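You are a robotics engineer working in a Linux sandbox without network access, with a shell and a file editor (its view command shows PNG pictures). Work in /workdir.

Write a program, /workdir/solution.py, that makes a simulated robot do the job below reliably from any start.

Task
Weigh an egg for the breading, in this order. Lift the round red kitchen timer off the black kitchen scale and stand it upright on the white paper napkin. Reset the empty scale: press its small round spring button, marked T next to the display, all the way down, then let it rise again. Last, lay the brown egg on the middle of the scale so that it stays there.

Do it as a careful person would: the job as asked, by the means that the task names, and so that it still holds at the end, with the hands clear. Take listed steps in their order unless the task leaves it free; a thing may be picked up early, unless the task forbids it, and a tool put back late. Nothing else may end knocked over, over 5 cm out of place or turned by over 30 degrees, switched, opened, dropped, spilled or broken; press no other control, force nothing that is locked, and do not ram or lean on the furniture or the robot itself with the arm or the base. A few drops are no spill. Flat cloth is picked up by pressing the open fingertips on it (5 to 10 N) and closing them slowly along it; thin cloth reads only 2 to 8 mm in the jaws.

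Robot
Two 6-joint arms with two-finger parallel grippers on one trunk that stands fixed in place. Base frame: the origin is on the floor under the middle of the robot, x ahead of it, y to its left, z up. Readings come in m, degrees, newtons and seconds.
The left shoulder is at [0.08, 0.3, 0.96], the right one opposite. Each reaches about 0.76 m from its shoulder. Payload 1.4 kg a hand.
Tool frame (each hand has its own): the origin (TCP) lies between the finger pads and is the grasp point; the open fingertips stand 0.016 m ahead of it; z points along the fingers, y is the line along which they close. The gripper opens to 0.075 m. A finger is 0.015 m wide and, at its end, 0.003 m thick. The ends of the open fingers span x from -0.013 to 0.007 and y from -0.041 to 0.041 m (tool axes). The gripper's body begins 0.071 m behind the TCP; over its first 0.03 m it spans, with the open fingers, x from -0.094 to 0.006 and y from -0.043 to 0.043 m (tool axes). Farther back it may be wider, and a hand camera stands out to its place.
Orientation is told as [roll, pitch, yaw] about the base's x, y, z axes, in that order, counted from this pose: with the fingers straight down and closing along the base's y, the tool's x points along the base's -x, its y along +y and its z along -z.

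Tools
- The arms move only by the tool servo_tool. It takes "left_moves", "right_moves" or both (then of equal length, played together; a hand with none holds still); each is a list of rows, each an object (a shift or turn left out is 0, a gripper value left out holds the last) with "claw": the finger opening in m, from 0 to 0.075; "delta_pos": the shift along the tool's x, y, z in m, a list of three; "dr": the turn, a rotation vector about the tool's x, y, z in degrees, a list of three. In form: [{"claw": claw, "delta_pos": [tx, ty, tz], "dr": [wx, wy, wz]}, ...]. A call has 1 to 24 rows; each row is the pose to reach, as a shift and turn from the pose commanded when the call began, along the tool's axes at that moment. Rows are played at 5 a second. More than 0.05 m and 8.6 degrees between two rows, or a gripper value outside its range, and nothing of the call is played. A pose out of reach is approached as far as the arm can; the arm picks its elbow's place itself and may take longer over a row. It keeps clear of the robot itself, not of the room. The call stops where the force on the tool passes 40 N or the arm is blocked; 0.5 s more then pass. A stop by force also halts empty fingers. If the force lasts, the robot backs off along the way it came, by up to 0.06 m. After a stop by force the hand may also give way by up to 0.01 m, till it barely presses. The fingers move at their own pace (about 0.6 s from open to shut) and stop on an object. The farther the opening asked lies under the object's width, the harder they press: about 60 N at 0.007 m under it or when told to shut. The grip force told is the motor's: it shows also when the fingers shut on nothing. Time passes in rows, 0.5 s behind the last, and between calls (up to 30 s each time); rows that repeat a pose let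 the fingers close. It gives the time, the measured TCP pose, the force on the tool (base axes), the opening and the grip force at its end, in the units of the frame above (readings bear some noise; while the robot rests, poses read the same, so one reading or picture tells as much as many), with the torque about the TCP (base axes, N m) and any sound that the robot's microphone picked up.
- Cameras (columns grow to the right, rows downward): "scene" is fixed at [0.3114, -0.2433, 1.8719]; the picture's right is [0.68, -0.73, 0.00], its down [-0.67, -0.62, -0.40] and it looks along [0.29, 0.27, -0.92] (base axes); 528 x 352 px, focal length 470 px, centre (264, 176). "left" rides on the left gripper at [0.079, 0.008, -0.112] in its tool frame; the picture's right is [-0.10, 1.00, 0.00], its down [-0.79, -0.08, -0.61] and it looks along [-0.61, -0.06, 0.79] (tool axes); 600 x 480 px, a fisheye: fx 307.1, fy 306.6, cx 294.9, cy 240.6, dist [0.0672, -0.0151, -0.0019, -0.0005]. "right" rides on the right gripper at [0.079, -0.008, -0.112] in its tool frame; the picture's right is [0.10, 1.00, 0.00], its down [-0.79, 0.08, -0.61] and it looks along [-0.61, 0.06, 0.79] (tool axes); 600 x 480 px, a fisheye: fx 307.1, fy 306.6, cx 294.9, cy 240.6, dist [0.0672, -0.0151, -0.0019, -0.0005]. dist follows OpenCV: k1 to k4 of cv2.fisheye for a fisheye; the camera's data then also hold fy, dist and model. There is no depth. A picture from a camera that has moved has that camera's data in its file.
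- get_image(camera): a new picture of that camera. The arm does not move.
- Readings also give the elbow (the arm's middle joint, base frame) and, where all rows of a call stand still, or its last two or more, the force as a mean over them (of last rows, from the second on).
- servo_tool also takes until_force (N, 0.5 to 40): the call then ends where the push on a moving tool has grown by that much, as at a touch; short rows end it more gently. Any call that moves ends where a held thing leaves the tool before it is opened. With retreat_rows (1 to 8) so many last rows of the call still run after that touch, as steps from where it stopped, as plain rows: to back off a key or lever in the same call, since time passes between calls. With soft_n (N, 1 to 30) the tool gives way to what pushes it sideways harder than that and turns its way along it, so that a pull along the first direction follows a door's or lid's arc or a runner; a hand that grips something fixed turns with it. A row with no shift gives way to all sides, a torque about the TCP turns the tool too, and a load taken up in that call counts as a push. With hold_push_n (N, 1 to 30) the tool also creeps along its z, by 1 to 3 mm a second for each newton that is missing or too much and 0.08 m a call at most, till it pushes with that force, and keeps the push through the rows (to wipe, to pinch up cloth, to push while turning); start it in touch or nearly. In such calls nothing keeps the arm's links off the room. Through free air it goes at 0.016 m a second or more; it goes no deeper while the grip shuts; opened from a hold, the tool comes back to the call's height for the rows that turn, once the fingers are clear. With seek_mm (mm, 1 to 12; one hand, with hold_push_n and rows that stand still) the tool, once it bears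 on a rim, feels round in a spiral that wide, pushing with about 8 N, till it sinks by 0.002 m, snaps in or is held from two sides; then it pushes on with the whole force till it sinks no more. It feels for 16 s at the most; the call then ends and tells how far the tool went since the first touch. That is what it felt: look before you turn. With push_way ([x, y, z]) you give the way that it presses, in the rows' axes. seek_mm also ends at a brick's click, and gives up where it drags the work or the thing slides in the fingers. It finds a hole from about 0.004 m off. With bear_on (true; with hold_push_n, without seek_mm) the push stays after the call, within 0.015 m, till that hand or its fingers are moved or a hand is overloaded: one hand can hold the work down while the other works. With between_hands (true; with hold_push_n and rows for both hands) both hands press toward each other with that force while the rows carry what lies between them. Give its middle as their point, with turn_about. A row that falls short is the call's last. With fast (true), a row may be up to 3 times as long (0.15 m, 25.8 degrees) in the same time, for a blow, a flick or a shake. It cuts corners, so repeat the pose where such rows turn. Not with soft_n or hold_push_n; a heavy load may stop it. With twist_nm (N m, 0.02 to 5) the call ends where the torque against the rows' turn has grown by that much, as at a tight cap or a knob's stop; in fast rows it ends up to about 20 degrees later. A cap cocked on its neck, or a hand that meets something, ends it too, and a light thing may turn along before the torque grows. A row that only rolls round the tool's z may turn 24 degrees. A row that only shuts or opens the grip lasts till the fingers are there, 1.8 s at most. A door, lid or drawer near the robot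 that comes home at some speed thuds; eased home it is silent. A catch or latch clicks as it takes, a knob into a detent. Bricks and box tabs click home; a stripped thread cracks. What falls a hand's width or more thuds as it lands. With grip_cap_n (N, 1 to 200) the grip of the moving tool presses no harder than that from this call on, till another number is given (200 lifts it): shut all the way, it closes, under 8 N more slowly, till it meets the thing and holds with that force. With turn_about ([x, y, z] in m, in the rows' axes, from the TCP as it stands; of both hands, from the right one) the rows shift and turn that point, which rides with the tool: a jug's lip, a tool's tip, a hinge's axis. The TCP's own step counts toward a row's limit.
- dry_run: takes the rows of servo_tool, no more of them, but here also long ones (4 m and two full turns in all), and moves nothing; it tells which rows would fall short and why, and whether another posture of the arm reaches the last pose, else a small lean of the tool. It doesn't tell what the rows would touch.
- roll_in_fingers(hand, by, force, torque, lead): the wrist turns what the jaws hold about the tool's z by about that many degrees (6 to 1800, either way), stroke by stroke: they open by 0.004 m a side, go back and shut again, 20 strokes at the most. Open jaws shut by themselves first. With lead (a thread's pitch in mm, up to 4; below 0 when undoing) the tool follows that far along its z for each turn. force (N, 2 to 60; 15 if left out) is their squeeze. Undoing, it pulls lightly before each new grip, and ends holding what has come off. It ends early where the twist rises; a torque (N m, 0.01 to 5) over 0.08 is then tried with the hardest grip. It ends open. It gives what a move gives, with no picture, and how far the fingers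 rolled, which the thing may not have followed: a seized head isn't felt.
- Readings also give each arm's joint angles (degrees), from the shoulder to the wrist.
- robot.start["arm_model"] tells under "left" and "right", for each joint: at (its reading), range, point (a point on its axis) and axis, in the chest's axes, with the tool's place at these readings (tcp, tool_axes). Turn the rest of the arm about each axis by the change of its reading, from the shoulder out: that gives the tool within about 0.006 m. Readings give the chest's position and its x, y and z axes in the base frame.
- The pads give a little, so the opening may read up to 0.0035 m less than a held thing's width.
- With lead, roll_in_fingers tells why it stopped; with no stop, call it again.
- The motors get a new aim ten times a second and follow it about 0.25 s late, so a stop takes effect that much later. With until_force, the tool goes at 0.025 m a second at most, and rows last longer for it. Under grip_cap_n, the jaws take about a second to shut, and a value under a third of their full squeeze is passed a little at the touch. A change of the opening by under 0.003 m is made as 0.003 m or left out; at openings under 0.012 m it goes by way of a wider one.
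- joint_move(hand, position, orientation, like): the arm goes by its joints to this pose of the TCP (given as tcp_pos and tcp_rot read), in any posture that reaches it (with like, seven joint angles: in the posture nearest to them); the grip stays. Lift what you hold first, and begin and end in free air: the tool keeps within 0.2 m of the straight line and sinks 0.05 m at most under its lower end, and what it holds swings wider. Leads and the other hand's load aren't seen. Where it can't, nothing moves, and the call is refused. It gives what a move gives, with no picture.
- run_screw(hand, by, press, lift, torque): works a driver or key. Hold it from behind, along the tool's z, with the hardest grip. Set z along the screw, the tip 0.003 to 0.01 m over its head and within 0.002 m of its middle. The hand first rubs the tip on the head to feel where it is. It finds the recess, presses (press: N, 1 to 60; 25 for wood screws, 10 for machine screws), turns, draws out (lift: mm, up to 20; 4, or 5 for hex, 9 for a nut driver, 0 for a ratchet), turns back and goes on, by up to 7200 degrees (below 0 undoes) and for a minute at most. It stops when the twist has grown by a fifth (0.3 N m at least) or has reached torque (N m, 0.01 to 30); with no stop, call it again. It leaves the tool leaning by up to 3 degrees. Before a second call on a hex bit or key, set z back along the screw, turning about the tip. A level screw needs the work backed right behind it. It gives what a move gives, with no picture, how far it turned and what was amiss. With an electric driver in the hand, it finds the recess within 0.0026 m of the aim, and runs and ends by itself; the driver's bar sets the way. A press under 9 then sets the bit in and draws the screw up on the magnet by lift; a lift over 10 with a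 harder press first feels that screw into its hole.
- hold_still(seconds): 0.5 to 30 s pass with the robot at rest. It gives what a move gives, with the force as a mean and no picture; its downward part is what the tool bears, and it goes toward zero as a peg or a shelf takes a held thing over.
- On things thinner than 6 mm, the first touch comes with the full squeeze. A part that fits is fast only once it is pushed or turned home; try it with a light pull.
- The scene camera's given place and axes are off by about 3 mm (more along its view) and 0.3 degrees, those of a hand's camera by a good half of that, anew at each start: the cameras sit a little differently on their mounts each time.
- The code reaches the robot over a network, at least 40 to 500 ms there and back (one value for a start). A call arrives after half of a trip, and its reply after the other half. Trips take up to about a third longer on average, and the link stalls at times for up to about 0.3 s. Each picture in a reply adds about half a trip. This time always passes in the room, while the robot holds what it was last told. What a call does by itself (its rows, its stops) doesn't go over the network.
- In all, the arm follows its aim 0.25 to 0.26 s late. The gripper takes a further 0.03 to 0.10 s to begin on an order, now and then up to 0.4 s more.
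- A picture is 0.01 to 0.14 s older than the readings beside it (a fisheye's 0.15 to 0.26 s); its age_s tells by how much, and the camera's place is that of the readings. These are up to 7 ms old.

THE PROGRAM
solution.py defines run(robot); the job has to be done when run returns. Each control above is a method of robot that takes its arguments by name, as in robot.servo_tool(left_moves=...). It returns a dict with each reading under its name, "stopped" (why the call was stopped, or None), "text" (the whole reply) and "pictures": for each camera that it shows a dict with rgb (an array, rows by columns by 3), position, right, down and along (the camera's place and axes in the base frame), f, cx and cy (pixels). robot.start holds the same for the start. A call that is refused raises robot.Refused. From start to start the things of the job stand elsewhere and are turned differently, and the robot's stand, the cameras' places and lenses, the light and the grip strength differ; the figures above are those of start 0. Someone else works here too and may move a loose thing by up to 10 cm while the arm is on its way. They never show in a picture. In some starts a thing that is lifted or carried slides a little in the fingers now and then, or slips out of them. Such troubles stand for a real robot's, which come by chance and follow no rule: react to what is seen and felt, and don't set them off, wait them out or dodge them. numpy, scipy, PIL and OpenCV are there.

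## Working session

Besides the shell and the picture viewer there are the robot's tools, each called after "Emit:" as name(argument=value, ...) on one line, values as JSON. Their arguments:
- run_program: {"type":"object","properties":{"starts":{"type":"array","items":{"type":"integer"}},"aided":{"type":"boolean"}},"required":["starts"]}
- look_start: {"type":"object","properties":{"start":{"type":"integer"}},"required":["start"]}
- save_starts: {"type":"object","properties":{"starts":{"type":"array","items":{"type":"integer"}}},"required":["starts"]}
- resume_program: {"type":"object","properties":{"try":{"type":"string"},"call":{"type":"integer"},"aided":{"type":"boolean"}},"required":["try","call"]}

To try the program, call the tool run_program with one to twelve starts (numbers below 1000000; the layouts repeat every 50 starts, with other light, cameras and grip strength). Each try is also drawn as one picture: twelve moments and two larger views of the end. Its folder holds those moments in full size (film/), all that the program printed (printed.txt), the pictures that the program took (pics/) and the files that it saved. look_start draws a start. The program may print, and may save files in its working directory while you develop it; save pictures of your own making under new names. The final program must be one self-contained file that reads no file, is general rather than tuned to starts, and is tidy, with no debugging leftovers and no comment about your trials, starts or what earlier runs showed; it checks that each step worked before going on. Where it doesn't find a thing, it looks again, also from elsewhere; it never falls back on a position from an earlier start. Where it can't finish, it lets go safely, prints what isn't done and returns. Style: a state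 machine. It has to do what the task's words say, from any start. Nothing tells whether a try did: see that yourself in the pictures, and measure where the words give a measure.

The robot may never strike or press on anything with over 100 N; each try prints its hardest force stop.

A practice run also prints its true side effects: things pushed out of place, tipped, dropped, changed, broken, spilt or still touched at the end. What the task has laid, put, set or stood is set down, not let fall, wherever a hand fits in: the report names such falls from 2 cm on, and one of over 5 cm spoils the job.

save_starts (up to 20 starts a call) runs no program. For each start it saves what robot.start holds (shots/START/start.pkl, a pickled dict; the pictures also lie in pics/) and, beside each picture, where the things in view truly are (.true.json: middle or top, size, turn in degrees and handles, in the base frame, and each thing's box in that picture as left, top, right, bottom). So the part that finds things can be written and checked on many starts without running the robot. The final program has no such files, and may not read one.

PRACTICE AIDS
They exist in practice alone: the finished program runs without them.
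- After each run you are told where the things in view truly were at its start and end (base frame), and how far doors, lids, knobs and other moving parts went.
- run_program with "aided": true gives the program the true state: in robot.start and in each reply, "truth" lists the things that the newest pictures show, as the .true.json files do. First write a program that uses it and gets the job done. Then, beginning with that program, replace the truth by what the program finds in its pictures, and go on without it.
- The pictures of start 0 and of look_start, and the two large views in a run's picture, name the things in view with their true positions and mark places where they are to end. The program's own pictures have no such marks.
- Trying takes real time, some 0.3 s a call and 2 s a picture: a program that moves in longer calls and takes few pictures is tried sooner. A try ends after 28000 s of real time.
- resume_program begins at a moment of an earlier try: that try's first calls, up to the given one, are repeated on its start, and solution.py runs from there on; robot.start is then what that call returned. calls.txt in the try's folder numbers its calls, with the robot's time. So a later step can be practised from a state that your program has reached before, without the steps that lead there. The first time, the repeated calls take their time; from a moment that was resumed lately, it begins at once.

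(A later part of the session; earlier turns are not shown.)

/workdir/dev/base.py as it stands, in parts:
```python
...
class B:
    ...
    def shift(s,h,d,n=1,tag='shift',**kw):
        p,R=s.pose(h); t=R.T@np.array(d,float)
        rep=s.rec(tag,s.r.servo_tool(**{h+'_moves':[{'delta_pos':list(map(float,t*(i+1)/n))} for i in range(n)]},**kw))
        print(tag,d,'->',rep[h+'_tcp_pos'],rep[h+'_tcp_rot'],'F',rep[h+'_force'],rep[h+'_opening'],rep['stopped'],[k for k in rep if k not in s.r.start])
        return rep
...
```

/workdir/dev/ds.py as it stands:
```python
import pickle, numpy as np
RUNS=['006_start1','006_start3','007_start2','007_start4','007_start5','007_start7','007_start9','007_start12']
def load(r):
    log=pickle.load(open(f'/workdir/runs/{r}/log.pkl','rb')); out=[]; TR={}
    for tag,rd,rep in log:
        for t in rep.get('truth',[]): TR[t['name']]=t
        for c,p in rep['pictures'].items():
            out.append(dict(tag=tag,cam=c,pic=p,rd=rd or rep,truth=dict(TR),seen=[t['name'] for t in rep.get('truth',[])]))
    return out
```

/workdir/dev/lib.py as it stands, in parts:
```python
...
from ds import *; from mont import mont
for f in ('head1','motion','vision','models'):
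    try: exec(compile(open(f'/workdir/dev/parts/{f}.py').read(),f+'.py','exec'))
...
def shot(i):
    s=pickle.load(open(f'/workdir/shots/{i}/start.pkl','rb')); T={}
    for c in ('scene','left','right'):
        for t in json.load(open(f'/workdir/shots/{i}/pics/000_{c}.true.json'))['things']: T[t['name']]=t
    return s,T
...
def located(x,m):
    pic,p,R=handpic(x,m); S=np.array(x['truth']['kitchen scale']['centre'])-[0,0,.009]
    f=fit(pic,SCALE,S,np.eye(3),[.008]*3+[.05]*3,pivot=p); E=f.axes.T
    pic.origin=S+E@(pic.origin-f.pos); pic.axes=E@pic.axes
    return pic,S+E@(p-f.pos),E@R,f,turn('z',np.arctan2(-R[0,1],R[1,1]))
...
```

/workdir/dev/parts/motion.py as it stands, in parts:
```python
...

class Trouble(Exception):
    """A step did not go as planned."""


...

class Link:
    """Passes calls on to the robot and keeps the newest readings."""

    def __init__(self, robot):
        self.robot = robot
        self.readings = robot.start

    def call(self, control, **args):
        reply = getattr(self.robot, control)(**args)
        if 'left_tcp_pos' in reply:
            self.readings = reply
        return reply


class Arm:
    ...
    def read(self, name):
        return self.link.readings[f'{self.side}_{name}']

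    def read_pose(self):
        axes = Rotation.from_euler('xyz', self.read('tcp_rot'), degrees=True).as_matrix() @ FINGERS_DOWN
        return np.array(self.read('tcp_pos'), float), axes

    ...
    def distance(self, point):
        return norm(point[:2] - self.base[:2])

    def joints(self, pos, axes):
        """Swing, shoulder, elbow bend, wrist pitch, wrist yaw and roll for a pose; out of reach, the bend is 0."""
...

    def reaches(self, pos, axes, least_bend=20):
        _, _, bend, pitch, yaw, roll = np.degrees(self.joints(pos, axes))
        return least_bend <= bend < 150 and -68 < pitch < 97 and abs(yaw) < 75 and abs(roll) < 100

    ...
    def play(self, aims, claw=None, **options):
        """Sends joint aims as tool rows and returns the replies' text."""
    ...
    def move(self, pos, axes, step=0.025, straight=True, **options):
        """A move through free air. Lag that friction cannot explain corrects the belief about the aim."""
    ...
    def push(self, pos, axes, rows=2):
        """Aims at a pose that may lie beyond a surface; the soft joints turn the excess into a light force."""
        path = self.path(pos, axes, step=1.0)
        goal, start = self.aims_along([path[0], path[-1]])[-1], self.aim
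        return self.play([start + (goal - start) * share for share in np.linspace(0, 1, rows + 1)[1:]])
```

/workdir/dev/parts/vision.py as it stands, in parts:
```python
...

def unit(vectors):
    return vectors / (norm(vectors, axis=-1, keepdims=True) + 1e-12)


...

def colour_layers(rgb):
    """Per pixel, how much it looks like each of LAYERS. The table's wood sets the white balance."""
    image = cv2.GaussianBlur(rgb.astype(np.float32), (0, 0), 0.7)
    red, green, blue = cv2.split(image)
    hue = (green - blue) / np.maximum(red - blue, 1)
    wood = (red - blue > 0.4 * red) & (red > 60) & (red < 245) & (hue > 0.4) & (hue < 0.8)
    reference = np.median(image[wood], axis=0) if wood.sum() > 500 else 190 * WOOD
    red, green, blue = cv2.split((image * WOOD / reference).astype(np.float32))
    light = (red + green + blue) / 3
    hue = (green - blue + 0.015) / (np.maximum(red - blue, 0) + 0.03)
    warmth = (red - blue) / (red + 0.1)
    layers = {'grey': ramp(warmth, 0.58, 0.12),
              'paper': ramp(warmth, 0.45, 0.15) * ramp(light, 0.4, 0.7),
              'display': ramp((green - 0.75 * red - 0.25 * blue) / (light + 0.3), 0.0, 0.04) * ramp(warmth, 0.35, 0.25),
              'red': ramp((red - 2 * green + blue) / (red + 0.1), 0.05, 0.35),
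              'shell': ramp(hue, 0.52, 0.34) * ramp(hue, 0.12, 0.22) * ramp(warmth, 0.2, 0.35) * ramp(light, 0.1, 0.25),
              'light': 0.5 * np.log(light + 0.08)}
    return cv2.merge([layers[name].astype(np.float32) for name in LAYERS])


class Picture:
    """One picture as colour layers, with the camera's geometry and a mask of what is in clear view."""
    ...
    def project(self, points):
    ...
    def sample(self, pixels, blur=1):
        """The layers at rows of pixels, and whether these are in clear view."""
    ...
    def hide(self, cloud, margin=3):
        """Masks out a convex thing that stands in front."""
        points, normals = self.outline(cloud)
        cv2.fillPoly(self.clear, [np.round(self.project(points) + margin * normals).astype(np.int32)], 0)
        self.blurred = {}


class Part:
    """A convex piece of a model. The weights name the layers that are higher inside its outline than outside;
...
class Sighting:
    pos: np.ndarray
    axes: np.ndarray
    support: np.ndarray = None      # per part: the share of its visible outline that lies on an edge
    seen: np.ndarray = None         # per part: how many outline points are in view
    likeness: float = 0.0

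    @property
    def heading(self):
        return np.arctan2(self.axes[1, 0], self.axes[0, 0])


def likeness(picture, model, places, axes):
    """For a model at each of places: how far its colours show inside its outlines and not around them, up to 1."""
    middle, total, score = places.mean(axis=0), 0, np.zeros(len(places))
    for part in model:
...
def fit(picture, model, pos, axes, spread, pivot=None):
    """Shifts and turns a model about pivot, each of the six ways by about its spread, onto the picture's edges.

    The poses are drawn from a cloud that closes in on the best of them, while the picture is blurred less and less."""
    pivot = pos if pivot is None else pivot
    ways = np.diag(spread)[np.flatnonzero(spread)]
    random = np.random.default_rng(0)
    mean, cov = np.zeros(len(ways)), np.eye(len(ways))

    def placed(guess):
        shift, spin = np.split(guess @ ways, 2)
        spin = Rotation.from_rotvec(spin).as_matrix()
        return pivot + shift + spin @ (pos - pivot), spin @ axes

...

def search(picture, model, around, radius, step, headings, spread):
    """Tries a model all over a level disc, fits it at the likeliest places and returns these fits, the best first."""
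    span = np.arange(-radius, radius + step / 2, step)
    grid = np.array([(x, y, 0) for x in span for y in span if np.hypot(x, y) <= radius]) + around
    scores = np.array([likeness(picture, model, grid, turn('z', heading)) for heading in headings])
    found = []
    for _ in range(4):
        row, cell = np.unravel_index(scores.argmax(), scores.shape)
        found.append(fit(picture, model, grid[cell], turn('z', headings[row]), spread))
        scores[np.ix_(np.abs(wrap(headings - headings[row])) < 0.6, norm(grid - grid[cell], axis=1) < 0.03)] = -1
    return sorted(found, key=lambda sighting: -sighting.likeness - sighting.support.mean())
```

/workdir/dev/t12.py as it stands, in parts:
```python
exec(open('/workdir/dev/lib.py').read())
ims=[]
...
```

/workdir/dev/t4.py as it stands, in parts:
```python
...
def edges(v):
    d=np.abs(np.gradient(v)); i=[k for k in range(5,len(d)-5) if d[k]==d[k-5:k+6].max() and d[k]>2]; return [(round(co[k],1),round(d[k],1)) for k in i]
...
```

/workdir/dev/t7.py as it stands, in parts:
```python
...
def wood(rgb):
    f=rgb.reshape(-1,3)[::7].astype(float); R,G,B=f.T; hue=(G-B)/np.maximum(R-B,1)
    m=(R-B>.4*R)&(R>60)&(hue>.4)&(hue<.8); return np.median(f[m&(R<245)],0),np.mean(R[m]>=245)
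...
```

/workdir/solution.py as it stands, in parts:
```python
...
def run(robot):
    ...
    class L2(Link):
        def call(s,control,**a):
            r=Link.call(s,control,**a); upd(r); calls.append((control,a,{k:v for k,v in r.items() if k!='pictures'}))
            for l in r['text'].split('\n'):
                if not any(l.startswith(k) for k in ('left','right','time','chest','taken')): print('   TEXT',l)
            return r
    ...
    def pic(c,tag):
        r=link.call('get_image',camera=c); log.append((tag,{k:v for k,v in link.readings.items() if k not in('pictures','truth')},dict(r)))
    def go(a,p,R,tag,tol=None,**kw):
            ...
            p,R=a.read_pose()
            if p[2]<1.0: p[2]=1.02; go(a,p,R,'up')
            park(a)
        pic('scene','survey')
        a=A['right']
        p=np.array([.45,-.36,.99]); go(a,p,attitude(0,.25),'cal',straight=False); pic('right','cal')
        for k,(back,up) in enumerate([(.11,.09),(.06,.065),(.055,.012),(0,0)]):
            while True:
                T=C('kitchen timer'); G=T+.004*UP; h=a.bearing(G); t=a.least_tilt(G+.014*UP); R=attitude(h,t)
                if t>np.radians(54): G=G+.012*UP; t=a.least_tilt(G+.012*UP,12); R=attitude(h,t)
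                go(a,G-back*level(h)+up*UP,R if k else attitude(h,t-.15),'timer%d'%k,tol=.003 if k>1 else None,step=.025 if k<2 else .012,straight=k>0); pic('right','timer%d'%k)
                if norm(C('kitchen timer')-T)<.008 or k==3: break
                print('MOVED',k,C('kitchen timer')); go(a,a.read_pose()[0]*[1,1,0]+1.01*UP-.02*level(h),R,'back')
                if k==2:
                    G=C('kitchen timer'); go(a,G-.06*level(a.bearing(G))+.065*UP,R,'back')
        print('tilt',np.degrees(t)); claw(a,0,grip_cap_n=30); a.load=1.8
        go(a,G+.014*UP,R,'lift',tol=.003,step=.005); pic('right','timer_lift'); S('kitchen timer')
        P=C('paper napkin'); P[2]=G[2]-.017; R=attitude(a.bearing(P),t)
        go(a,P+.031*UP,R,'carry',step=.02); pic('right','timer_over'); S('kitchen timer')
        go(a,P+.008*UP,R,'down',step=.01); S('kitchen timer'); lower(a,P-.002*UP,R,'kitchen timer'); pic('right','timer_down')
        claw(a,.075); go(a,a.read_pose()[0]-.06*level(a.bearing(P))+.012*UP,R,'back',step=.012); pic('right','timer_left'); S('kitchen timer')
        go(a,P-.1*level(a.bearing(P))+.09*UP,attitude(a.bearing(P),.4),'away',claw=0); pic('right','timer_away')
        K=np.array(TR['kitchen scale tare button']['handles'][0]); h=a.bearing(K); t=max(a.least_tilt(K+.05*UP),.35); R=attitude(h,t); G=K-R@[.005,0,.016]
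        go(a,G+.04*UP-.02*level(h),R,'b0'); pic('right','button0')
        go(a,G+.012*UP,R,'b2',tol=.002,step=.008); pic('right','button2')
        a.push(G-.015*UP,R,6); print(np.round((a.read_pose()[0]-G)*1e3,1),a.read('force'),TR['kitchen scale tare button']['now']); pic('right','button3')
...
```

```bash
cd /workdir; cat > dev/parts/head.py <<'EOF'
"""Weighs an egg: stands the timer on the napkin, presses the scale's tare button, lays the egg on the scale's middle.

The things are found by fitting their outlines to the pictures. The scene camera tells where they are; since the
hands lie some way off their readings, each close move is guided by that hand's own camera. Lengths are in m and
angles in radians.
"""
from collections import Counter
from dataclasses import dataclass

import cv2
import numpy as np
from numpy.linalg import norm
from scipy.spatial.transform import Rotation

UP = np.array([0.0, 0.0, 1.0])
FINGERS_DOWN = np.diag([-1.0, 1.0, -1.0])
WOOD = np.array([1.0, 0.695, 0.29])
LAYERS = ('grey', 'paper', 'display', 'red', 'shell', 'light')


class Trouble(Exception):
    """A step did not go as planned."""


def turn(axis, angle):
    return Rotation.from_euler(axis, angle).as_matrix()


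def level(heading):
    return np.array([np.cos(heading), np.sin(heading), 0.0])


def attitude(heading, tilt):
    """Tool axes with the fingers leaning forward by tilt along heading, closing level."""
    return turn('z', heading) @ turn('y', -tilt) @ FINGERS_DOWN


def wrap(angle, period=2 * np.pi):
    return (angle + period / 2) % period - period / 2


def unit(vectors):
    return vectors / (norm(vectors, axis=-1, keepdims=True) + 1e-12)


def ramp(value, low, high):
    return np.clip((value - low) / (high - low), 0, 1)


EOF
python3 - <<'EOF'
import re
s=open('/workdir/dev/parts/vision.py').read()
a=s.index('def unit'); b=s.index('def colour_layers'); s=s[:a]+s[b:]
s=s.replace('''    """Shifts and turns a model about pivot, each of the six ways by about its spread, onto the picture's edges.
''','''    """Shifts a model along its own axes and turns it about pivot, each way by about its spread, onto the picture's edges.
''')
s=s.replace("shift, spin = np.split(guess @ ways, 2)","shift, spin = (guess @ ways).reshape(2, 3) @ axes.T")
s=s.replace('''    @property
    def heading(self):
        return np.arctan2(self.axes[1, 0], self.axes[0, 0])
''','''    @property
    def heading(self):
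        return np.arctan2(self.axes[1, 0], self.axes[0, 0])

    @property
    def merit(self):
        return self.likeness + self.support[0]
''')
a=s.index('def search'); s=s[:a]+'''def search(picture, thing, around, radius, rise):
    """Tries a thing all over a level disc and fits it, up to about rise off that level, at the likeliest places.

    Returns the best fit, or None where none is convincing."""
    span = np.arange(-radius, radius + thing.step / 2, thing.step)
    grid = np.array([(x, y, 0) for x in span for y in span if np.hypot(x, y) <= radius]) + around
    headings = np.radians(thing.headings)
    spread = [thing.step, thing.step, rise, 0, 0, headings[-1] / len(headings)]
    scores = np.array([likeness(picture, thing.model, grid, turn('z', heading)) for heading in headings])
    found = []
    for _ in range(5):
        row, cell = np.unravel_index(scores.argmax(), scores.shape)
        found.append(fit(picture, thing.model, grid[cell], turn('z', headings[row]), spread))
        scores[np.ix_(np.abs(wrap(headings - headings[row])) < 0.6, norm(grid - grid[cell], axis=1) < 0.03)] = -1
    best = max(found, key=lambda sighting: sighting.merit + 0.5 * sighting.support.mean())
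    return best if best.merit > thing.least_merit else None


'''
open('/workdir/dev/parts/vision.py','w').write(s)

s=open('/workdir/dev/parts/motion.py').read()
a=s.index('class Trouble'); b=s.index('class Link'); s=s[:a]+s[b:]
a=s.index('    def reaches'); b=s.index('    def sag'); s=s[:a]+'''    def spare_bend(self, pos, axes):
        """The elbow's bend at a pose in degrees, or 0 where the arm cannot take that pose."""
        _, _, bend, pitch, yaw, roll = np.degrees(self.joints(pos, axes))
        return bend if bend < 150 and -68 < pitch < 97 and abs(yaw) < 75 and abs(roll) < 100 else 0.0

'''+s[b:]
s=s.rstrip('\n')+'\n\n\n'
open('/workdir/dev/parts/motion.py','w').write(s)
EOF
cat > dev/parts/models.py <<'EOF'
# ---------------------------------------------------------------------------------------------------- things

def lathe(profile, count=40):
    """Points on a body of revolution about z, from (radius, height) pairs."""
    return np.array([radius * level(angle) + height * UP for radius, height in profile
                     for angle in np.linspace(0, 2 * np.pi, count, endpoint=False)])


def slab(half_x, half_y, cloud):
    """A cloud repeated at the four corners of a rectangle."""
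    return np.vstack([np.add(cloud, (x, y, 0)) for x in (-half_x, half_x) for y in (-half_y, half_y)])


def fingers(shape, opening):
    return [np.add(shape, (0, opening / 2, 0)) * (1, side, 1) for side in (-1, 1)]


@dataclass(eq=False)
class Thing:
    """A thing of the job. Its model's origin is the middle of what it stands on."""
    name: str
    model: list
    step: float                     # grid on which it is searched for
    headings: tuple                 # turns in which it is searched for, in degrees
    least_merit: float              # of a convincing fit
    grip_heights: tuple = None      # the lowest and the highest place of the TCP over its foot
    widths: tuple = None            # the opening's range while it is held
    opening: float = None           # to reach round it
    squeeze: float = None           # N
    weight: float = None            # N


TABLE = 0.9                                     # height of the table's top
PLATE = np.array([0.11, 0.085, 0.018])          # the scale's half length, half width and height
BUTTON = np.array([-0.086, -0.055, 0.021])      # top of the tare button, in the scale's frame
MIDDLE = np.array([0.014, 0.0, 0.018])          # middle of the weighing surface behind the display
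ARC = np.linspace(-np.pi / 2, np.pi / 2, 13)
RIM = [(0.0185 + 0.0025 * np.cos(angle), 0.0155 + 0.0025 * np.sin(angle)) for angle in ARC[::2]]
CAP = [(0.0305, 0.0512), (0.0295, 0.056), (0.023, 0.0615)]
SHELL = lathe([(0.0217 * np.cos(angle), 0.028 * np.sin(angle)) for angle in ARC], 24)[:, ::-1] + 0.021 * UP

SCALE = Thing('scale', [Part(slab(0.089, 0.064, lathe(RIM, 24)), grey=1),
                        Part(slab(0.013, 0.031, [(-0.086, 0, 0.018)]), display=0.8, light=1)],
              step=0.012, headings=range(0, 360, 12), least_merit=1.3)
NAPKIN = Thing('napkin', [Part(slab(0.075, 0.06, [(0, 0, 0.001)]), paper=0.5, grey=0.5)],
               step=0.012, headings=range(0, 180, 15), least_merit=1.25)
TIMER = Thing('timer', [Part(lathe(CAP), red=1),
                        Part(lathe([(0.031, 0.0355)] + CAP), foot_only=True, light=1.5),
                        Part(lathe([(0.031, 0.0336)] + CAP), foot_only=True, light=-1.5),
                        Part(lathe([(0.029, 0.001), (0.031, 0.003)] + CAP), any_step=1.5)],
              step=0.006, headings=(0,), least_merit=1.15,
              grip_heights=(0.022, 0.032), widths=(0.054, 0.067), opening=0.075, squeeze=30, weight=1.8)
EGG = Thing('egg', [Part(SHELL, any_step=0.7, shell=1)],
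            step=0.006, headings=(0, 60, 120), least_merit=1.1,
            grip_heights=(0.023, 0.027), widths=(0.034, 0.058), opening=0.068, squeeze=8, weight=0.55)

# The gripper in its tool frame; a finger is given from its inner face outward.
FINGERTIP = [(0.005, 0, 0.0145), (0.005, 0.003, 0.0145), (-0.008, 0, 0.0145), (-0.016, 0, -0.0015),
             (-0.026, 0, -0.0135), (0.007, 0, -0.0135), (0.007, 0.008, -0.0135)]
FINGER = FINGERTIP + [(0.006, 0.025, -0.052), (0.008, 0.026, -0.068), (-0.06, 0, -0.06)]
FINGER_ROOM = [(0.005, 0.004, 0.016), (0.005, 0.012, 0.016), (-0.01, 0.008, 0.024), (0.015, 0.012, 0), (0, 0.022, -0.03)]
PALM = slab(0.05, 0.065, [(-0.042, 0, -0.064), (-0.042, 0, -0.105)])
PRESSING_EDGE = np.array([0.004, 0.0, 0.016])
CAMERA = np.array([0.079, 0.0, -0.112])


EOF
cat > dev/parts/hand.py <<'EOF'
class Hand(Arm):
    """An arm with its gripper and camera, in the frame in which the things are seen.

    shift and twist take the read pose to the true one, and mount is how far the camera sits off its stated place."""

    SAFE_HEIGHT = TABLE + 0.13

    def __init__(self, link, side):
        super().__init__(link, side)
        self.shift, self.twist, self.mount = np.zeros(3), np.eye(3), np.zeros(3)
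        self.calibrated = self.located = self.parked = False
        self.held = self.foot = None        # the thing in the fingers, and where its foot is in the tool frame

    def pose(self):
        pos, axes = self.read_pose()
        return pos + self.shift, axes @ self.twist

    def as_read(self, pos, axes):
        return pos - self.shift, axes @ self.twist.T

    def heading(self):
        closing = self.pose()[1][:, 1]
        return np.arctan2(-closing[0], closing[1])

    def slack(self, pos, axes):
        return self.spare_bend(*self.as_read(pos, axes))

    def facing(self, pos):
        """The steepest attitude that leaves the elbow well bent at pos."""
        for tilt in np.radians(np.arange(20, 62, 2)):
            axes = attitude(self.bearing(pos), tilt)
            if self.slack(pos, axes) > 30:
                break
        return axes

    def go(self, pos, axes, within=None, **options):
        """Moves to a pose and, given a tolerance, repeats the move where it has ended outside of that."""
        self.parked = False
        for _ in range(3):
            self.move(*self.as_read(pos, axes), **options)
            if within is None or norm(self.pose()[0] - pos) < within:
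                break

    def overhead(self, pos):
        """A point at a safe height over pos, drawn toward the shoulder so that it stays in reach."""
        rise = max(0.0, self.SAFE_HEIGHT - pos[2])
        back = min(rise, 0.5 * max(0.0, self.distance(pos) - 0.35))
        return pos + rise * UP - back * level(self.bearing(pos))

    def travel(self, pos, axes, **options):
        """Goes to a pose; a far one is reached by way of the safe height."""
        here, here_axes = self.pose()
        if norm(pos - here) > 0.11:
            if here[2] < self.SAFE_HEIGHT - 0.01:
                self.go(self.overhead(here), here_axes)
            self.go(self.overhead(pos), axes, straight=False, step=0.03, **options)
        if norm(pos - self.pose()[0]) > 0.006 or norm(pos - here) <= 0.11:
            self.go(pos, axes, **options)

    def park(self):
        """Draws back beside the trunk, out of the scene camera's way."""
        if not self.parked:
            heading = np.radians(45) * np.sign(self.base[1])
            self.travel(self.base * (1, 1, 0) + 0.26 * level(heading) + (TABLE + 0.15) * UP, attitude(heading, 0.25))
            self.parked = True

    def look(self, masked=True):
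        """A picture of the hand's camera, placed as truly as is known, with the gripper masked out."""
        picture = Picture(self.link.call('get_image', camera=self.side)['pictures'][self.side])
        (read_pos, read_axes), (pos, axes) = self.read_pose(), self.pose()
        picture.origin = pos + axes @ ((picture.origin - read_pos) @ read_axes + self.mount)
        picture.axes = axes @ read_axes.T @ picture.axes
        if masked:
            for cloud in fingers(FINGER, self.read('opening')) + [PALM]:
                picture.hide(cloud @ axes.T + pos)
        return picture

    def calibrate(self):
        """Finds how the camera sits from the open fingertips, seen against the table."""
        for heading in np.radians([-8, 8, 0]) * -np.sign(self.base[1]):
            spot = self.base * (1, 1, 0) + 0.39 * level(heading) + self.SAFE_HEIGHT * UP
            self.travel(spot, attitude(heading, 0.25), claw=0.075)
            pos, axes = self.pose()
            model = [Part(cloud, light=-2) for cloud in fingers(FINGERTIP, self.read('opening'))]
            tips = fit(self.look(masked=False), model, pos, axes, [0.002, 0.002, 0.002, 0, 0, 0])
            if tips.support.min() > 0.45:
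                self.mount -= (tips.pos - pos) @ axes
                break
        self.calibrated = True

    def locate(self, picture, scale):
        """Corrects the hand's pose, and the picture's, by where the scale shows in it. Tells whether that worked."""
        pos, axes = self.pose()
        spread = [0.005] * 3 + [0.02] * 3 if self.located else [0.01] * 3 + [0.05] * 3
        shown = fit(picture, SCALE.model, scale.pos, scale.axes, spread, pivot=pos)
        outline, display = shown.support
        if shown.seen[0] < 70 or not (outline > 0.78 or outline > 0.5 and display > 0.7):
            return False
        spin = scale.axes @ shown.axes.T
        picture.origin, picture.axes = scale.pos + spin @ (picture.origin - shown.pos), spin @ picture.axes
        read_pos, read_axes = self.read_pose()
        self.shift, self.twist = scale.pos + spin @ (pos - shown.pos) - read_pos, read_axes.T @ spin @ axes
        self.located = True
        return True

    def holding(self):
        return self.held is not None and self.held.widths[0] < self.read('opening') < self.held.widths[1]

    def seize(self, thing, foot):
        self.play([self.aim], claw=0, grip_cap_n=thing.squeeze)
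        pos, axes = self.pose()
        self.held, self.foot = thing, (foot - pos) @ axes
        if not self.holding():
            raise Trouble(f'the fingers missed the {thing.name}')
        self.load = thing.weight

    def bring(self, foot, axes, **options):
        """Moves so that the held thing's foot comes to a place."""
        self.go(foot - axes @ self.foot, axes, **options)
        if not self.holding():
            raise Trouble(f'the {self.held.name} has slipped out')

    def set_down(self):
        """Lowers the held thing in small steps till the hand sinks no further, then takes the strain off the arm."""
        pos, axes = self.read_pose()
        height = pos[2]
        for depth in np.arange(0.003, 0.07, 0.003):
            self.push(pos - depth * UP, axes, rows=1)
            before, height = height, self.read_pose()[0][2]
            if before - height < 0.001 and height > pos[2] - depth + 0.0035:
                break
        self.load = 0.0
        self.play([self.joints(*self.read_pose())])

    def let_go(self):
        """Opens by stages, so that the thing can settle between the fingers, and draws back."""
        self.held, self.load = None, 0.0
        for claw in min(self.read('opening') + 0.006, 0.075), 0.075:
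            self.play([self.aim], claw=claw)
        pos, axes = self.pose()
        self.go(pos - 0.045 * level(self.heading()) + 0.025 * UP, axes, step=0.012)


EOF
cat > dev/parts/job.py <<'EOF'
# ---------------------------------------------------------------------------------------------------- the job

@dataclass
class Grip:
    """How one hand takes a thing to a place: the tool keeps its tilt, so that the thing stays level."""
    cost: float
    hand: Hand
    heading: float
    tilt: float
    height: float       # of the TCP over the thing's foot
    goal: np.ndarray    # where the foot is to go, from the napkin or the scale that it goes onto
    onto: Thing

    @property
    def axes(self):
        return attitude(self.heading, self.tilt)

    def station(self, foot, back=0.0, up=0.0):
        return foot + (self.height + up) * UP - back * level(self.heading)


class Job:
    """The state machine. Each state is a method that returns the next one; the survey picks the step that is due."""

    HOVER, NEAR = (0.06, 0.07), (0.045, 0.012)      # stations on the way to a grip: how far back and up
    CLEARANCE = 0.014                               # under what is carried
    TRIES = 6                                       # of each step

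    def __init__(self, robot):
        self.link = Link(robot)
        self.hands = [Hand(self.link, side) for side in ('right', 'left')]
        self.seen, self.overview = {}, None
        self.thing = self.grip = None
        self.tries = Counter()
        self.done = {'stand the timer on the napkin': False, 'reset the scale': False, 'lay the egg on the scale': False}
        self.confirmed = False

    def run(self):
        state = self.survey
        while state is not None:
            try:
                state = state()
            except (Trouble, self.link.robot.Refused) as trouble:
                print(f'{state.__name__}: {trouble}')
                self.tries['trouble'] += 1
                state = self.recover if self.tries['trouble'] <= 3 * self.TRIES and state != self.give_up else None
        undone = [step for step, done in self.done.items() if not done]
        print('Not done: ' + '; '.join(undone) if undone else 'The job is done.')

    # States

    def survey(self):
        """Looks the table over with the hands out of the way."""
        stand, reset, lay = self.done
        if not self.find([SCALE, NAPKIN, TIMER] + [EGG] * self.done[reset]):
            return self.attempt('look', self.survey)
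        napkin, scale = self.seen[NAPKIN], self.seen[SCALE]
        self.done[stand] = all(np.abs((self.seen[TIMER].pos - napkin.pos) @ napkin.axes)[:2] < (0.042, 0.027))
        self.done[lay] = self.done[reset] and norm(self.seen[EGG].pos - scale.pos - scale.axes @ MIDDLE) < 0.02
        if not self.done[stand]:
            self.thing = TIMER
            return self.attempt(stand, self.take)
        if not self.done[reset]:
            return self.attempt(reset, self.tare)
        if not self.done[lay]:
            self.thing, self.confirmed = EGG, False
            return self.attempt(lay, self.take)
        return None if self.confirmed else self.confirm

    def take(self):
        """Closes in on the thing by stages, looking at each, then grips it."""
        thing = self.thing
        grip = self.choose_grip(thing)
        hand = grip.hand
        self.prepare(hand)
        for _ in range(5):
            grip = self.choose_grip(thing)
            if grip.hand is not hand:
                return self.survey
            hover = grip.station(self.seen[thing].pos, *self.HOVER)
            if norm(hover - hand.pose()[0]) < 0.02 and abs(wrap(grip.heading - hand.heading())) < 0.3:
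                break
            hand.travel(hover, grip.axes, claw=thing.opening)
            self.sight(hand, thing)
        else:
            raise Trouble(f'the {thing.name} does not keep its place')
        hand.go(grip.station(self.seen[thing].pos, *self.NEAR), grip.axes, within=0.004, step=0.015)
        self.follow(hand, thing, depth=0.005)
        for _ in range(3):
            hand.go(grip.station(self.seen[thing].pos), grip.axes, step=0.01)
            self.follow(hand, thing, depth=0.002)
            miss = (grip.station(self.seen[thing].pos) - hand.pose()[0]) @ turn('z', grip.heading)
            if all(np.abs(miss) < (0.005, 0.003, 0.004)):
                break
        if norm(miss) > 0.01:
            raise Trouble(f'the fingers do not get round the {thing.name}')
        hand.seize(thing, self.seen[thing].pos)
        self.grip = grip
        return self.put

    def put(self):
        """Carries the held thing low to its place, checks that place from there and sets the thing down."""
        grip, hand = self.grip, self.grip.hand
        for _ in range(4):
            goal = self.place(grip.onto, grip.goal)
            axes = attitude(hand.bearing(goal), grip.tilt)
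            if hand.slack(goal + self.CLEARANCE * UP - axes @ hand.foot, axes) < 5:
                raise Trouble(f'the {grip.onto.name} has got out of reach')
            self.carry(hand, goal - 0.01 * level(hand.bearing(goal)), grip.tilt)
            picture = hand.look()
            self.watch_load(hand, picture)
            if grip.onto is SCALE:
                self.sight_scale(hand, picture)
            else:
                self.seen[NAPKIN] = self.settle(hand, NAPKIN, search(picture, NAPKIN, self.seen[NAPKIN].pos, 0.13, 0.004))
            if norm(self.place(grip.onto, grip.goal) - goal) < 0.02:
                break
        else:
            raise Trouble(f'the {grip.onto.name} does not keep its place')
        hand.bring(self.place(grip.onto, grip.goal) + 0.008 * UP, axes, step=0.008)
        hand.set_down()
        hand.let_go()
        return self.survey

    def tare(self):
        """Presses the button with the shut fingertips till it clicks, then on to its stop, and lets it rise."""
        hand = min(self.hands, key=lambda hand: hand.distance(self.place(SCALE, BUTTON)))
        self.prepare(hand)
        axes = hand.facing(self.place(SCALE, BUTTON) + 0.04 * UP)
        height = 0.04
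        for _ in range(6):
            hand.travel(self.place(SCALE, BUTTON) - axes @ PRESSING_EDGE + height * UP, axes, claw=0, step=0.012)
            self.sight_scale(hand, hand.look())
            pos, true_axes = hand.pose()
            miss = self.place(SCALE, BUTTON) - pos - true_axes @ PRESSING_EDGE
            if height < 0.02 and norm(miss[:2]) < 0.0035:
                break
            height = 0.01 if norm(miss[:2]) < 0.015 else 0.04
        else:
            raise Trouble('the fingertips do not get over the button')
        touch, read_axes = hand.as_read(pos + miss, true_axes)
        for depth in np.arange(0.007, 0.028, 0.005):
            clicked = 'click' in hand.push(touch - depth * UP, read_axes, rows=4)
            if clicked:
                hand.push(touch - (depth + 0.009) * UP, read_axes, rows=4)
                break
        hand.go(pos + 0.02 * UP, axes, step=0.008)
        if not clicked:
            raise Trouble('the button did not click')
        self.done['reset the scale'] = True
        return self.survey

    def confirm(self):
        """Gives the egg time to roll off, if it is going to."""
        self.link.call('hold_still', seconds=3)
        self.confirmed = True
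        return self.survey

    def recover(self):
        """Sets down what is still held and frees the fingers."""
        for hand in self.hands:
            if hand.holding():
                hand.set_down()
            if hand.held is not None:
                hand.let_go()
            elif hand.pose()[0][2] < TABLE + 0.06 and not hand.parked:
                pos, axes = hand.pose()
                hand.go(pos - 0.02 * level(hand.heading()) + 0.03 * UP, axes, step=0.012)
        return self.survey

    def give_up(self):
        for hand in self.hands:
            hand.park()

    def attempt(self, step, state):
        self.tries[step] += 1
        return state if self.tries[step] <= self.TRIES else self.give_up

    # Where things are

    def place(self, thing, point):
        return self.seen[thing].pos + self.seen[thing].axes @ point

    def floor(self, point, margin=0.0):
        """The height of the table or, within margin of the scale, of its plate."""
        scale = self.seen[SCALE]
        over = all(np.abs((point - scale.pos) @ scale.axes)[:2] < PLATE[:2] + margin)
        return TABLE + over * PLATE[2]

    def views(self):
        """Pictures of the table, each with how far off its levels may be: the scene camera's first, then the hands'."""
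        for hand in self.hands:
            hand.park()
        self.overview = Picture(self.link.call('get_image', camera='scene')['pictures']['scene'])
        yield self.overview, 0.0
        for hand in self.hands:
            for heading in np.radians([30, 0]) * -np.sign(hand.base[1]):
                hand.travel(hand.base * (1, 1, 0) + 0.33 * level(heading) + (TABLE + 0.2) * UP, attitude(heading, 0.1), claw=0.075)
                yield hand.look(), 0.01
            hand.park()

    def find(self, things):
        """Finds all these things anew, the scale first."""
        missing = list(things)
        for picture, rise in self.views():
            for thing in list(missing):
                if thing is not SCALE and SCALE in missing:
                    break
                sighting = search(picture, thing, np.array([0.55, 0.0, TABLE]), 0.55, rise)
                if sighting is not None and thing.weight and self.floor(sighting.pos) > TABLE:
                    sighting = search(picture, thing, sighting.pos * (1, 1, 0) + self.floor(sighting.pos) * UP, 0.04, rise)
                if sighting is not None:
                    sighting.pos[2] = self.floor(sighting.pos) if thing.weight else TABLE
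                    self.seen[thing] = sighting
                    missing.remove(thing)
            if not missing:
                return True
        print('not found: ' + ', '.join(thing.name for thing in missing))
        return False

    def prepare(self, hand):
        """Before a hand's first work, finds where its camera and the hand itself truly are."""
        if not hand.calibrated:
            hand.calibrate()
        if not hand.located:
            middle = self.seen[SCALE].pos
            lookout = middle - 0.1 * level(hand.bearing(middle)) + 0.135 * UP
            hand.travel(lookout, hand.facing(lookout), claw=0.075)
            self.sight_scale(hand, hand.look())

    def sight_scale(self, hand, picture):
        """Locates the hand by the scale, which is searched for if it is no longer where it was."""
        if not hand.locate(picture, self.seen[SCALE]):
            moved = search(picture, SCALE, self.seen[SCALE].pos, 0.13, 0.004)
            if moved is not None:
                moved.pos[2] = TABLE
                self.seen[SCALE] = moved
            if moved is None or not hand.locate(picture, moved):
                raise Trouble(f'the {hand.side} hand does not see the scale')

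    def look_at(self, hand, thing):
        picture = hand.look()
        if self.seen[thing].pos[2] > TABLE:
            hand.locate(picture, self.seen[SCALE])
        return picture

    def sight(self, hand, thing):
        """Searches for a thing, which may have been moved, with the hand's camera."""
        sighting = search(self.look_at(hand, thing), thing, self.seen[thing].pos, 0.13, 0.004)
        self.seen[thing] = self.settle(hand, thing, sighting)

    def follow(self, hand, thing, depth):
        """Checks from close by that a thing is still in its place and refines that. depth is the leeway in distance."""
        known = self.seen[thing]
        axes = known.axes if thing is EGG else turn('z', hand.heading())
        spread = [0.005, 0.005, 0.004, 0, 0, 0.15] if thing is EGG else [depth, 0.005, 0.003, 0, 0, 0]
        sighting = fit(self.look_at(hand, thing), thing.model, known.pos, axes, spread)
        if sighting.likeness < 0.25 or sighting.support.max() < 0.6 or norm(sighting.pos - known.pos) > 0.02:
            sighting = None
        self.seen[thing] = self.settle(hand, thing, sighting)

    def settle(self, hand, thing, sighting):
        """Puts a sighting onto the surface under it; what it seemed to float by is the hand's error in height."""
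        if sighting is None:
            raise Trouble(f'the {hand.side} hand does not see the {thing.name} where it was')
        error = sighting.pos[2] - (self.floor(sighting.pos) if thing.weight else TABLE)
        sighting.pos[2] -= error
        hand.shift[2] -= np.clip(error, -0.012, 0.012)
        return sighting

    def watch_load(self, hand, picture):
        """Notes how far the held thing has slid in the fingers, and masks it out of the picture."""
        pos, axes = hand.pose()
        foot, upright = pos + axes @ hand.foot, turn('z', hand.heading())
        spread = [0.004, 0.001, 0.004, 0, 0, 0.4] if hand.held is EGG else [0.001, 0.001, 0.004, 0, 0, 0]
        sighting = fit(picture, hand.held.model, foot, upright, spread)
        if sighting.support.max() > 0.7 and norm(sighting.pos - foot) < 0.02:
            foot, upright = sighting.pos, sighting.axes
            hand.foot = (foot - pos) @ axes
        picture.hide(hand.held.model[-1].cloud @ upright.T + foot, margin=5)

    # How to get them there

    def choose_grip(self, thing):
        """The best grip to take a thing to its place or, where no hand reaches both, to where the other one takes over."""
        source = self.seen[thing].pos
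        onto, goal = (NAPKIN, np.zeros(3)) if thing is TIMER else (SCALE, MIDDLE)
        grips = [self.plan(hand, thing, source, onto, goal) for hand in self.hands]
        if not any(grips):
            first, second = sorted(self.hands, key=lambda hand: hand.distance(source))
            spots = [MIDDLE + (x, y, 0) for x in (0, -0.035) for y in (-0.035, 0, 0.035)]
            grips = [self.plan(first, thing, source, SCALE, spot) for spot in spots
                     if self.plan(second, thing, self.place(SCALE, spot), onto, goal)]
        if not any(grips):
            raise Trouble(f'no hand can take the {thing.name} to the {onto.name}')
        return min(filter(None, grips), key=lambda grip: grip.cost + (grip.hand.parked and not all(h.parked for h in self.hands)))

    def plan(self, hand, thing, source, onto, goal):
        """The best grip of one hand, or None. It keeps the elbow bent, the camera off the surfaces and the fingers
        off other things, and takes the egg across its narrow side."""
        bearing, base = hand.bearing(source), self.seen[onto]
        if max(hand.distance(source), hand.distance(self.place(onto, goal))) > 0.72:
            return None
        inward = -level(hand.bearing(self.place(onto, goal))) @ base.axes
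        grips = []
        for tilt in np.radians(np.arange(20, 61, 2)):
            for short in 0.0, 0.01:
                target = self.place(onto, goal + short * inward)
                end_axes = attitude(hand.bearing(target), tilt)
                for swerve in np.radians(np.arange(-60, 61, 10) if thing is EGG else [0]):
                    axes = attitude(bearing + swerve, tilt)
                    height = max(self.floor(foot + frame @ CAMERA, 0.02) + 0.021 - (foot + frame @ CAMERA)[2]
                                 for foot, frame in ((source, axes), (target, end_axes)))
                    if height > thing.grip_heights[1]:
                        continue
                    grip = Grip(0.0, hand, bearing + swerve, tilt, max(height, thing.grip_heights[0]), goal + short * inward, onto)
                    lift = self.floor(source, 0.05) - source[2] + self.CLEARANCE
                    slack = hand.slack(target + (grip.height + self.CLEARANCE) * UP, end_axes)
                    if slack < 10:
                        continue
                    slack = min([slack] + [hand.slack(grip.station(source, *station), axes) for station in ((0, lift), self.HOVER)])
                    if slack < 10:
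                        continue
                    grip.cost = (tilt / 0.7) ** 2 + (max(0, 28 - slack) / 12) ** 2 + short / 0.01 + (swerve / 1.3) ** 2
                    if thing is EGG:
                        grip.cost += (wrap(grip.heading - self.seen[EGG].heading, np.pi) / 0.45) ** 2
                        grip.cost += 12 * self.clutter(grip.station(source), axes, thing.opening)
                        grip.cost += 0.3 * min(1, abs(wrap(grip.heading - hand.heading())))
                    grips.append(grip)
        return min(grips, key=lambda grip: grip.cost, default=None)

    def clutter(self, pos, axes, opening):
        """The share of the room round the fingers behind which the scene camera saw something else than wood."""
        points = np.vstack(fingers(FINGER_ROOM, opening)) @ axes.T + pos
        values, clear = self.overview.sample(self.overview.project(points)[None])
        return np.mean(clear * ramp(values[..., LAYERS.index('grey')] + values[..., LAYERS.index('red')], 0.5, 0.9))

    def carry(self, hand, target, tilt):
        """Lifts the held thing and takes it over a place, close above the table and the scale, so that it cannot fall far."""
        pos, axes = hand.pose()
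        start, first = pos + axes @ hand.foot, hand.heading()
        swing = wrap(hand.bearing(target) - first)
        route = [(start + share * (target - start), attitude(first + share * swing, tilt)) for share in np.linspace(0, 1, 21)]
        floors = [max(self.floor(foot, 0.05), self.floor(foot + axes @ CAMERA, 0.03) - 0.1 * (tilt < 0.7)) for foot, axes in route]
        over = [index for index, floor in enumerate(floors) if floor > TABLE]
        stops = [(0, floors[0]), (20, floors[20])]
        if over:
            rise, sink, high = max(over[0] - 1, 0), min(over[-1] + 1, 20), max(floors)
            stops = [(0, TABLE), (rise, TABLE)] * (rise > 0) + [(rise, high), (sink, high)] + [(sink, TABLE), (20, TABLE)] * (floors[20] < high)
        for count, (index, floor) in enumerate(dict.fromkeys(stops)):
            foot, axes = route[index]
            hand.bring(foot * (1, 1, 0) + (floor + self.CLEARANCE) * UP, axes, within=0.006, step=0.018 if count else 0.006)


def run(robot):
    Job(robot).run()
EOF
cat > dev/parts/debug.py <<'EOF'


# ======== development add-on
import pickle, time as _time, traceback
_LOG=[]; _TR={}
def _pc(a): return np.round(np.array(a)*100).astype(int).tolist()
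def _mm(a): return np.round(np.array(a)*1e3,1).tolist()
_TXT=[]
def _say(*a): _TXT.append(' '.join(str(x) for x in a))
_call=Link.call
def _c(s,control,**a):
    r=_call(s,control,**a)
    for t in r.get('truth',[]): _TR[t['name']]=t
    _LOG.append((control,a,dict(r),dict(_TR)))
    for l in r['text'].split('\n'):
        if l.strip() and not any(l.startswith(k) for k in ('left','right','time','chest','taken','truth')): _say('     TEXT',len(_LOG),l[:200])
    return r
Link.call=_c
_NAMES={'timer':'kitchen timer','egg':'egg','napkin':'paper napkin','scale':'kitchen scale'}
def _tr(n):
    t=_TR.get(_NAMES[n]); return f"{n}@{t['centre']} y{t.get('yaw')} t{t.get('tilt')}" if t else ''
def _wrap(cls,name,after):
    f=getattr(cls,name) if not isinstance(cls,dict) else cls[name]
    def g(*a,**k):
        r=f(*a,**k); after(r,*a,**k); return r
    g.__name__=name
    if isinstance(cls,dict): cls[name]=g
    else: setattr(cls,name,g)
def _go(r,h,pos,axes,**k):
    p,R=h.pose(); _say(f"  #{len(_LOG)} t{h.link.readings['time']} go {h.side} {np.round(pos,3).tolist()} err{_mm(p-pos)} bend{np.degrees(h.aim[2]):.0f} tilt{np.degrees(np.arccos(-R[2,2])):.0f} hd{np.degrees(h.heading()):.0f} op{h.read('opening')}",_tr(h.held.name) if h.held else '')
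_wrap(Hand,'go',_go)
_wrap(Arm,'push',lambda r,h,pos,axes,**k:_say(f"  #{len(_LOG)} push err{_mm(h.read_pose()[0]-pos)} z{h.read_pose()[0][2]} F{h.read('force')}",_tr(h.held.name) if h.held else _TR.get('kitchen scale tare button',{}).get('now')))
_wrap(Hand,'locate',lambda r,h,*a:_say(f"    locate {r} shift{_mm(h.shift)} twist{np.round(Rotation.from_matrix(h.twist).as_rotvec(degrees=True),1).tolist()}",_LAST[0]))
_wrap(Hand,'calibrate',lambda r,h:_say('    mount',_mm(h.mount),_LAST[0]))
_wrap(Hand,'seize',lambda r,h,*a:_say('    seize',h.read('opening'),_mm(h.foot),_tr(h.held.name)))
_wrap(Job,'watch_load',lambda r,j,h,p:_say('    load',_mm(h.foot),_LAST[0]))
_LAST=['']
def _fit(r,*a,**k): _LAST[0]=f"{np.round(r.pos,4).tolist()} hd{np.degrees(r.heading):.0f} like{r.likeness:.2f} sup{_pc(r.support)} n{r.seen.astype(int).tolist()}"
_wrap(globals(),'fit',_fit)
def _search(r,pic,thing,*a):
    if r is not None: _fit(r)
    _say('    search',thing.name,_LAST[0] if r is not None else 'NONE',_tr(thing.name))
_wrap(globals(),'search',_search)
_follow=Job.follow
def _fo(j,h,t,**k):
    try: _follow(j,h,t,**k)
    finally: _say('    follow',_LAST[0],_tr(t.name))
Job.follow=_fo
_wrap(Job,'choose_grip',lambda g,j,t:_say(f"    grip {g.hand.side} cost{g.cost:.1f} hd{np.degrees(g.heading):.0f} tilt{np.degrees(g.tilt):.0f} h{g.height:.3f} goal{_mm(g.goal)} {g.onto.name}"))
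_STATES=[]
for _n in ('survey','take','put','tare','confirm','recover','give_up'):
    def _mk(n,f):
        def g(j): _say('STATE',n,j.link.readings['time']); _STATES.append(n[:2] if n not in('take','tare') else n); return f(j)
        g.__name__=n; return g
    setattr(Job,_n,_mk(_n,getattr(Job,_n)))
_print=print
def print(*a): _say('PRINT',*a); _print(*a)
def run(robot):
    for t in robot.start.get('truth',[]): _TR[t['name']]=t
    try: Job(robot).run()
    except Exception: _say(traceback.format_exc()); _print(traceback.format_exc()[-600:])
    finally:
        _print(' '.join(_STATES)); open('trace.txt','w').write('\n'.join(_TXT)+'\n'); pickle.dump((dict(robot.start),_LOG),open('log.pkl','wb'))
EOF
cat > dev/build.sh <<'EOF'
#!/bin/bash
cd /workdir/dev/parts; cat head.py vision.py models.py motion.py hand.py job.py "${@}" > /workdir/solution.py; python3 -c "import ast;ast.parse(open('/workdir/solution.py').read())" && wc -l /workdir/solution.py
EOF
chmod +x dev/build.sh; dev/build.sh debug.py
python3 - <<'EOF'
s=open('/workdir/dev/lib.py').read()
s=s.replace("('head1','motion','vision','models')","('head','vision','models','motion','hand','job')").replace('fit(pic,SCALE,','fit(pic,SCALE.model,')
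open('/workdir/dev/lib.py','w').write(s)
EOF
cat > dev/t8.py <<'EOF'
exec(open('/workdir/dev/lib.py').read())
class Rb: 
    class Refused(Exception): pass
for i in range(20):
    s,T=shot(i); rb=Rb(); rb.start=s; j=Job(rb); pic=Picture(s['pictures']['scene']); j.overview=pic; j.views=lambda: iter([(pic,0.)])
    t=time.time(); ok=j.find([SCALE,NAPKIN,TIMER,EGG]); line=f'{i:2d} {ok} {time.time()-t:.1f}s'
    for th,n in ((SCALE,'kitchen scale'),(NAPKIN,'paper napkin'),(TIMER,'kitchen timer'),(EGG,'egg')):
        a=j.seen[th]; line+=f" | {(a.pos-T[n]['centre'])[:2]*1e3} {a.merit:.2f}"
    for h in j.hands: h.parked=True
    t=time.time()
    for th in (TIMER,EGG):
        g=j.choose_grip(th); line+=f" || {g.hand.side} c{g.cost:.1f} hd{np.degrees(g.heading):.0f} t{np.degrees(g.tilt):.0f} h{g.height:.3f} {g.goal[:2]*1e3}"
    print(line,'mis %.0f'%wrap(np.degrees(g.heading)-T['egg']['yaw'],180),'%.1fs'%(time.time()-t))
EOF
python3 dev/t8.py
```

```text
1021 /workdir/solution.py
 0 True 1.7s | [-2.3 -0. ] 1.80 | [0.2 1.2] 2.00 | [-2.3  1.3] 1.97 | [-6.   1.2] 1.83 || right c1.3 hd29 t46 h0.022 [0. 0.] || left c2.1 hd52 t44 h0.023 [14.  0.] mis -8 0.1s
 1 True 1.6s | [-0.9  4.6] 1.75 | [2.2 4.7] 2.00 | [0.7 3. ] 1.98 | [-1.5  2.8] 1.81 || right c1.4 hd29 t46 h0.022 [0. 0.] || left c1.7 hd-32 t44 h0.023 [14.  0.] mis -5 0.1s
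 2 True 1.6s | [ 0.9 -1.7] 1.78 | [ 3.  -0.2] 2.00 | [ 1.3 -0.9] 1.97 | [ 1.1 -1. ] 1.76 || right c1.7 hd22 t52 h0.022 [0. 0.] || left c1.7 hd3 t50 h0.023 [-21.  35.] mis -15 0.8s
 3 True 1.7s | [1.8 2.9] 1.78 | [3.1 3.2] 1.99 | [3.7 0.1] 1.95 | [ 1.8 -0.1] 1.77 || right c0.9 hd31 t38 h0.022 [0. 0.] || right c2.8 hd63 t48 h0.023 [14.  0.] mis 8 0.2s
 4 True 1.6s | [-9.   7.6] 1.83 | [-7.6  9.7] 2.00 | [-7.7  8.8] 1.89 | [-7.5 10.6] 1.71 || right c1.1 hd36 t42 h0.022 [0. 0.] || left c0.6 hd-2 t28 h0.023 [14.  0.] mis 2 0.1s
 5 True 1.6s | [-3.9  0.1] 1.79 | [-2.6  2.8] 1.95 | [1.9 2.8] 1.26 | [-5.5  2.1] 1.76 || right c1.2 hd35 t44 h0.022 [0. 0.] || left c0.7 hd-13 t30 h0.023 [14.  0.] mis 20 0.1s
 6 True 1.6s | [1.8 2.1] 1.79 | [2.6 2.5] 1.99 | [3.2 0.4] 1.87 | [ 2.8 -1.1] 1.70 || right c1.4 hd29 t48 h0.022 [0. 0.] || left c3.4 hd50 t46 h0.023 [14.  0.] mis -40 0.2s
 7 True 1.7s | [ 0.7 -1.6] 1.83 | [1.  0.8] 2.00 | [1.  2.8] 1.88 | [ 2.3 -1.1] 1.62 || right c1.7 hd33 t52 h0.022 [0. 0.] || left c1.1 hd-10 t40 h0.023 [14.  0.] mis 22 0.1s
 8 True 1.6s | [-7.4 -4.9] 1.82 | [-4.6 -1.6] 1.98 | [-7.1 -1.8] 1.93 | [-8.  -4.8] 1.66 || right c1.6 hd33 t50 h0.022 [0. 0.] || left c1.2 hd25 t40 h0.023 [14.  0.] mis -17 0.1s
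 9 True 1.6s | [-1.4 -1.2] 1.79 | [1.5 1.1] 1.99 | [2.8 2.5] 1.47 | [-4.1  0.1] 1.82 || left c1.2 hd-21 t44 h0.022 [0. 0.] || left c0.5 hd12 t26 h0.023 [14.  0.] mis -8 0.2s
10 True 1.7s | [ 0.5 -2.5] 1.83 | [ 2.3 -1.6] 2.00 | [ 0.9 -1.5] 1.94 | [ 0.1 -1.1] 1.72 || right c1.3 hd28 t46 h0.022 [0. 0.] || left c2.0 hd49 t46 h0.023 [14.  0.] mis 1 0.1s
11 True 1.7s | [3.9 3.9] 1.82 | [4.8 6.7] 2.00 | [1.6 3.6] 1.97 | [2.6 0.6] 1.76 || right c1.2 hd35 t44 h0.022 [0. 0.] || left c2.9 hd-68 t32 h0.023 [14.  0.] mis 30 0.2s
12 True 1.5s | [-0.8  4.9] 1.77 | [0.6 7.2] 1.96 | [3.  4.2] 1.60 | [-2.1  4.9] 1.69 || right c1.4 hd29 t48 h0.022 [0. 0.] || left c3.8 hd55 t46 h0.023 [14.  0.] mis -31 0.2s
13 True 1.6s | [-6.1  1.7] 1.77 | [-3.5  3. ] 1.97 | [-1.1  2.4] 1.39 | [-7.1  0.7] 1.76 || left c1.2 hd-22 t42 h0.022 [0. 0.] || left c1.1 hd-43 t26 h0.023 [14.  0.] mis -1 0.2s
14 True 1.7s | [-5.2  4.3] 1.84 | [-2.6  5.9] 1.98 | [-3.7  7.5] 1.91 | [-5.6  5.3] 1.71 || right c1.3 hd29 t46 h0.022 [0. 0.] || left c1.3 hd4 t44 h0.023 [14.  0.] mis 4 0.1s
15 True 1.7s | [ 6.9 -1.4] 1.75 | [ 8.9 -2.3] 1.96 | [12.   0.6] 1.50 | [11.1  0.3] 1.69 || right c1.3 hd34 t46 h0.022 [0. 0.] || left c1.5 hd52 t32 h0.023 [14.  0.] mis -9 0.1s
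16 True 1.6s | [4.3 3. ] 1.71 | [6.6 3. ] 1.98 | [5.8 0.3] 1.91 | [2.7 0.5] 1.68 || right c1.2 hd35 t44 h0.022 [0. 0.] || left c1.6 hd46 t32 h0.023 [14.  0.] mis -16 0.2s
17 True 1.6s | [ 1.9 -1.4] 1.71 | [3.7 0.2] 1.98 | [ 4.9 -0.6] 1.72 | [ 4.2 -1.3] 1.70 || left c1.2 hd-22 t44 h0.022 [0. 0.] || left c0.5 hd-4 t28 h0.023 [14.  0.] mis 6 0.2s
18 True 1.8s | [-2.4  4. ] 1.82 | [-1.1  7.8] 2.00 | [-3.9  7.3] 1.91 | [-1.2  6.4] 1.70 || left c1.1 hd-21 t42 h0.022 [0. 0.] || right c1.9 hd67 t48 h0.023 [14.  0.] mis -23 0.2s
19 True 1.7s | [ 4.8 -5.7] 1.76 | [ 6.4 -2.7] 1.99 | [ 4.9 -2.7] 1.81 | [ 4.6 -7.3] 1.67 || right c1.2 hd35 t44 h0.022 [0. 0.] || left c2.2 hd53 t32 h0.023 [14.  0.] mis -28 0.2s
```

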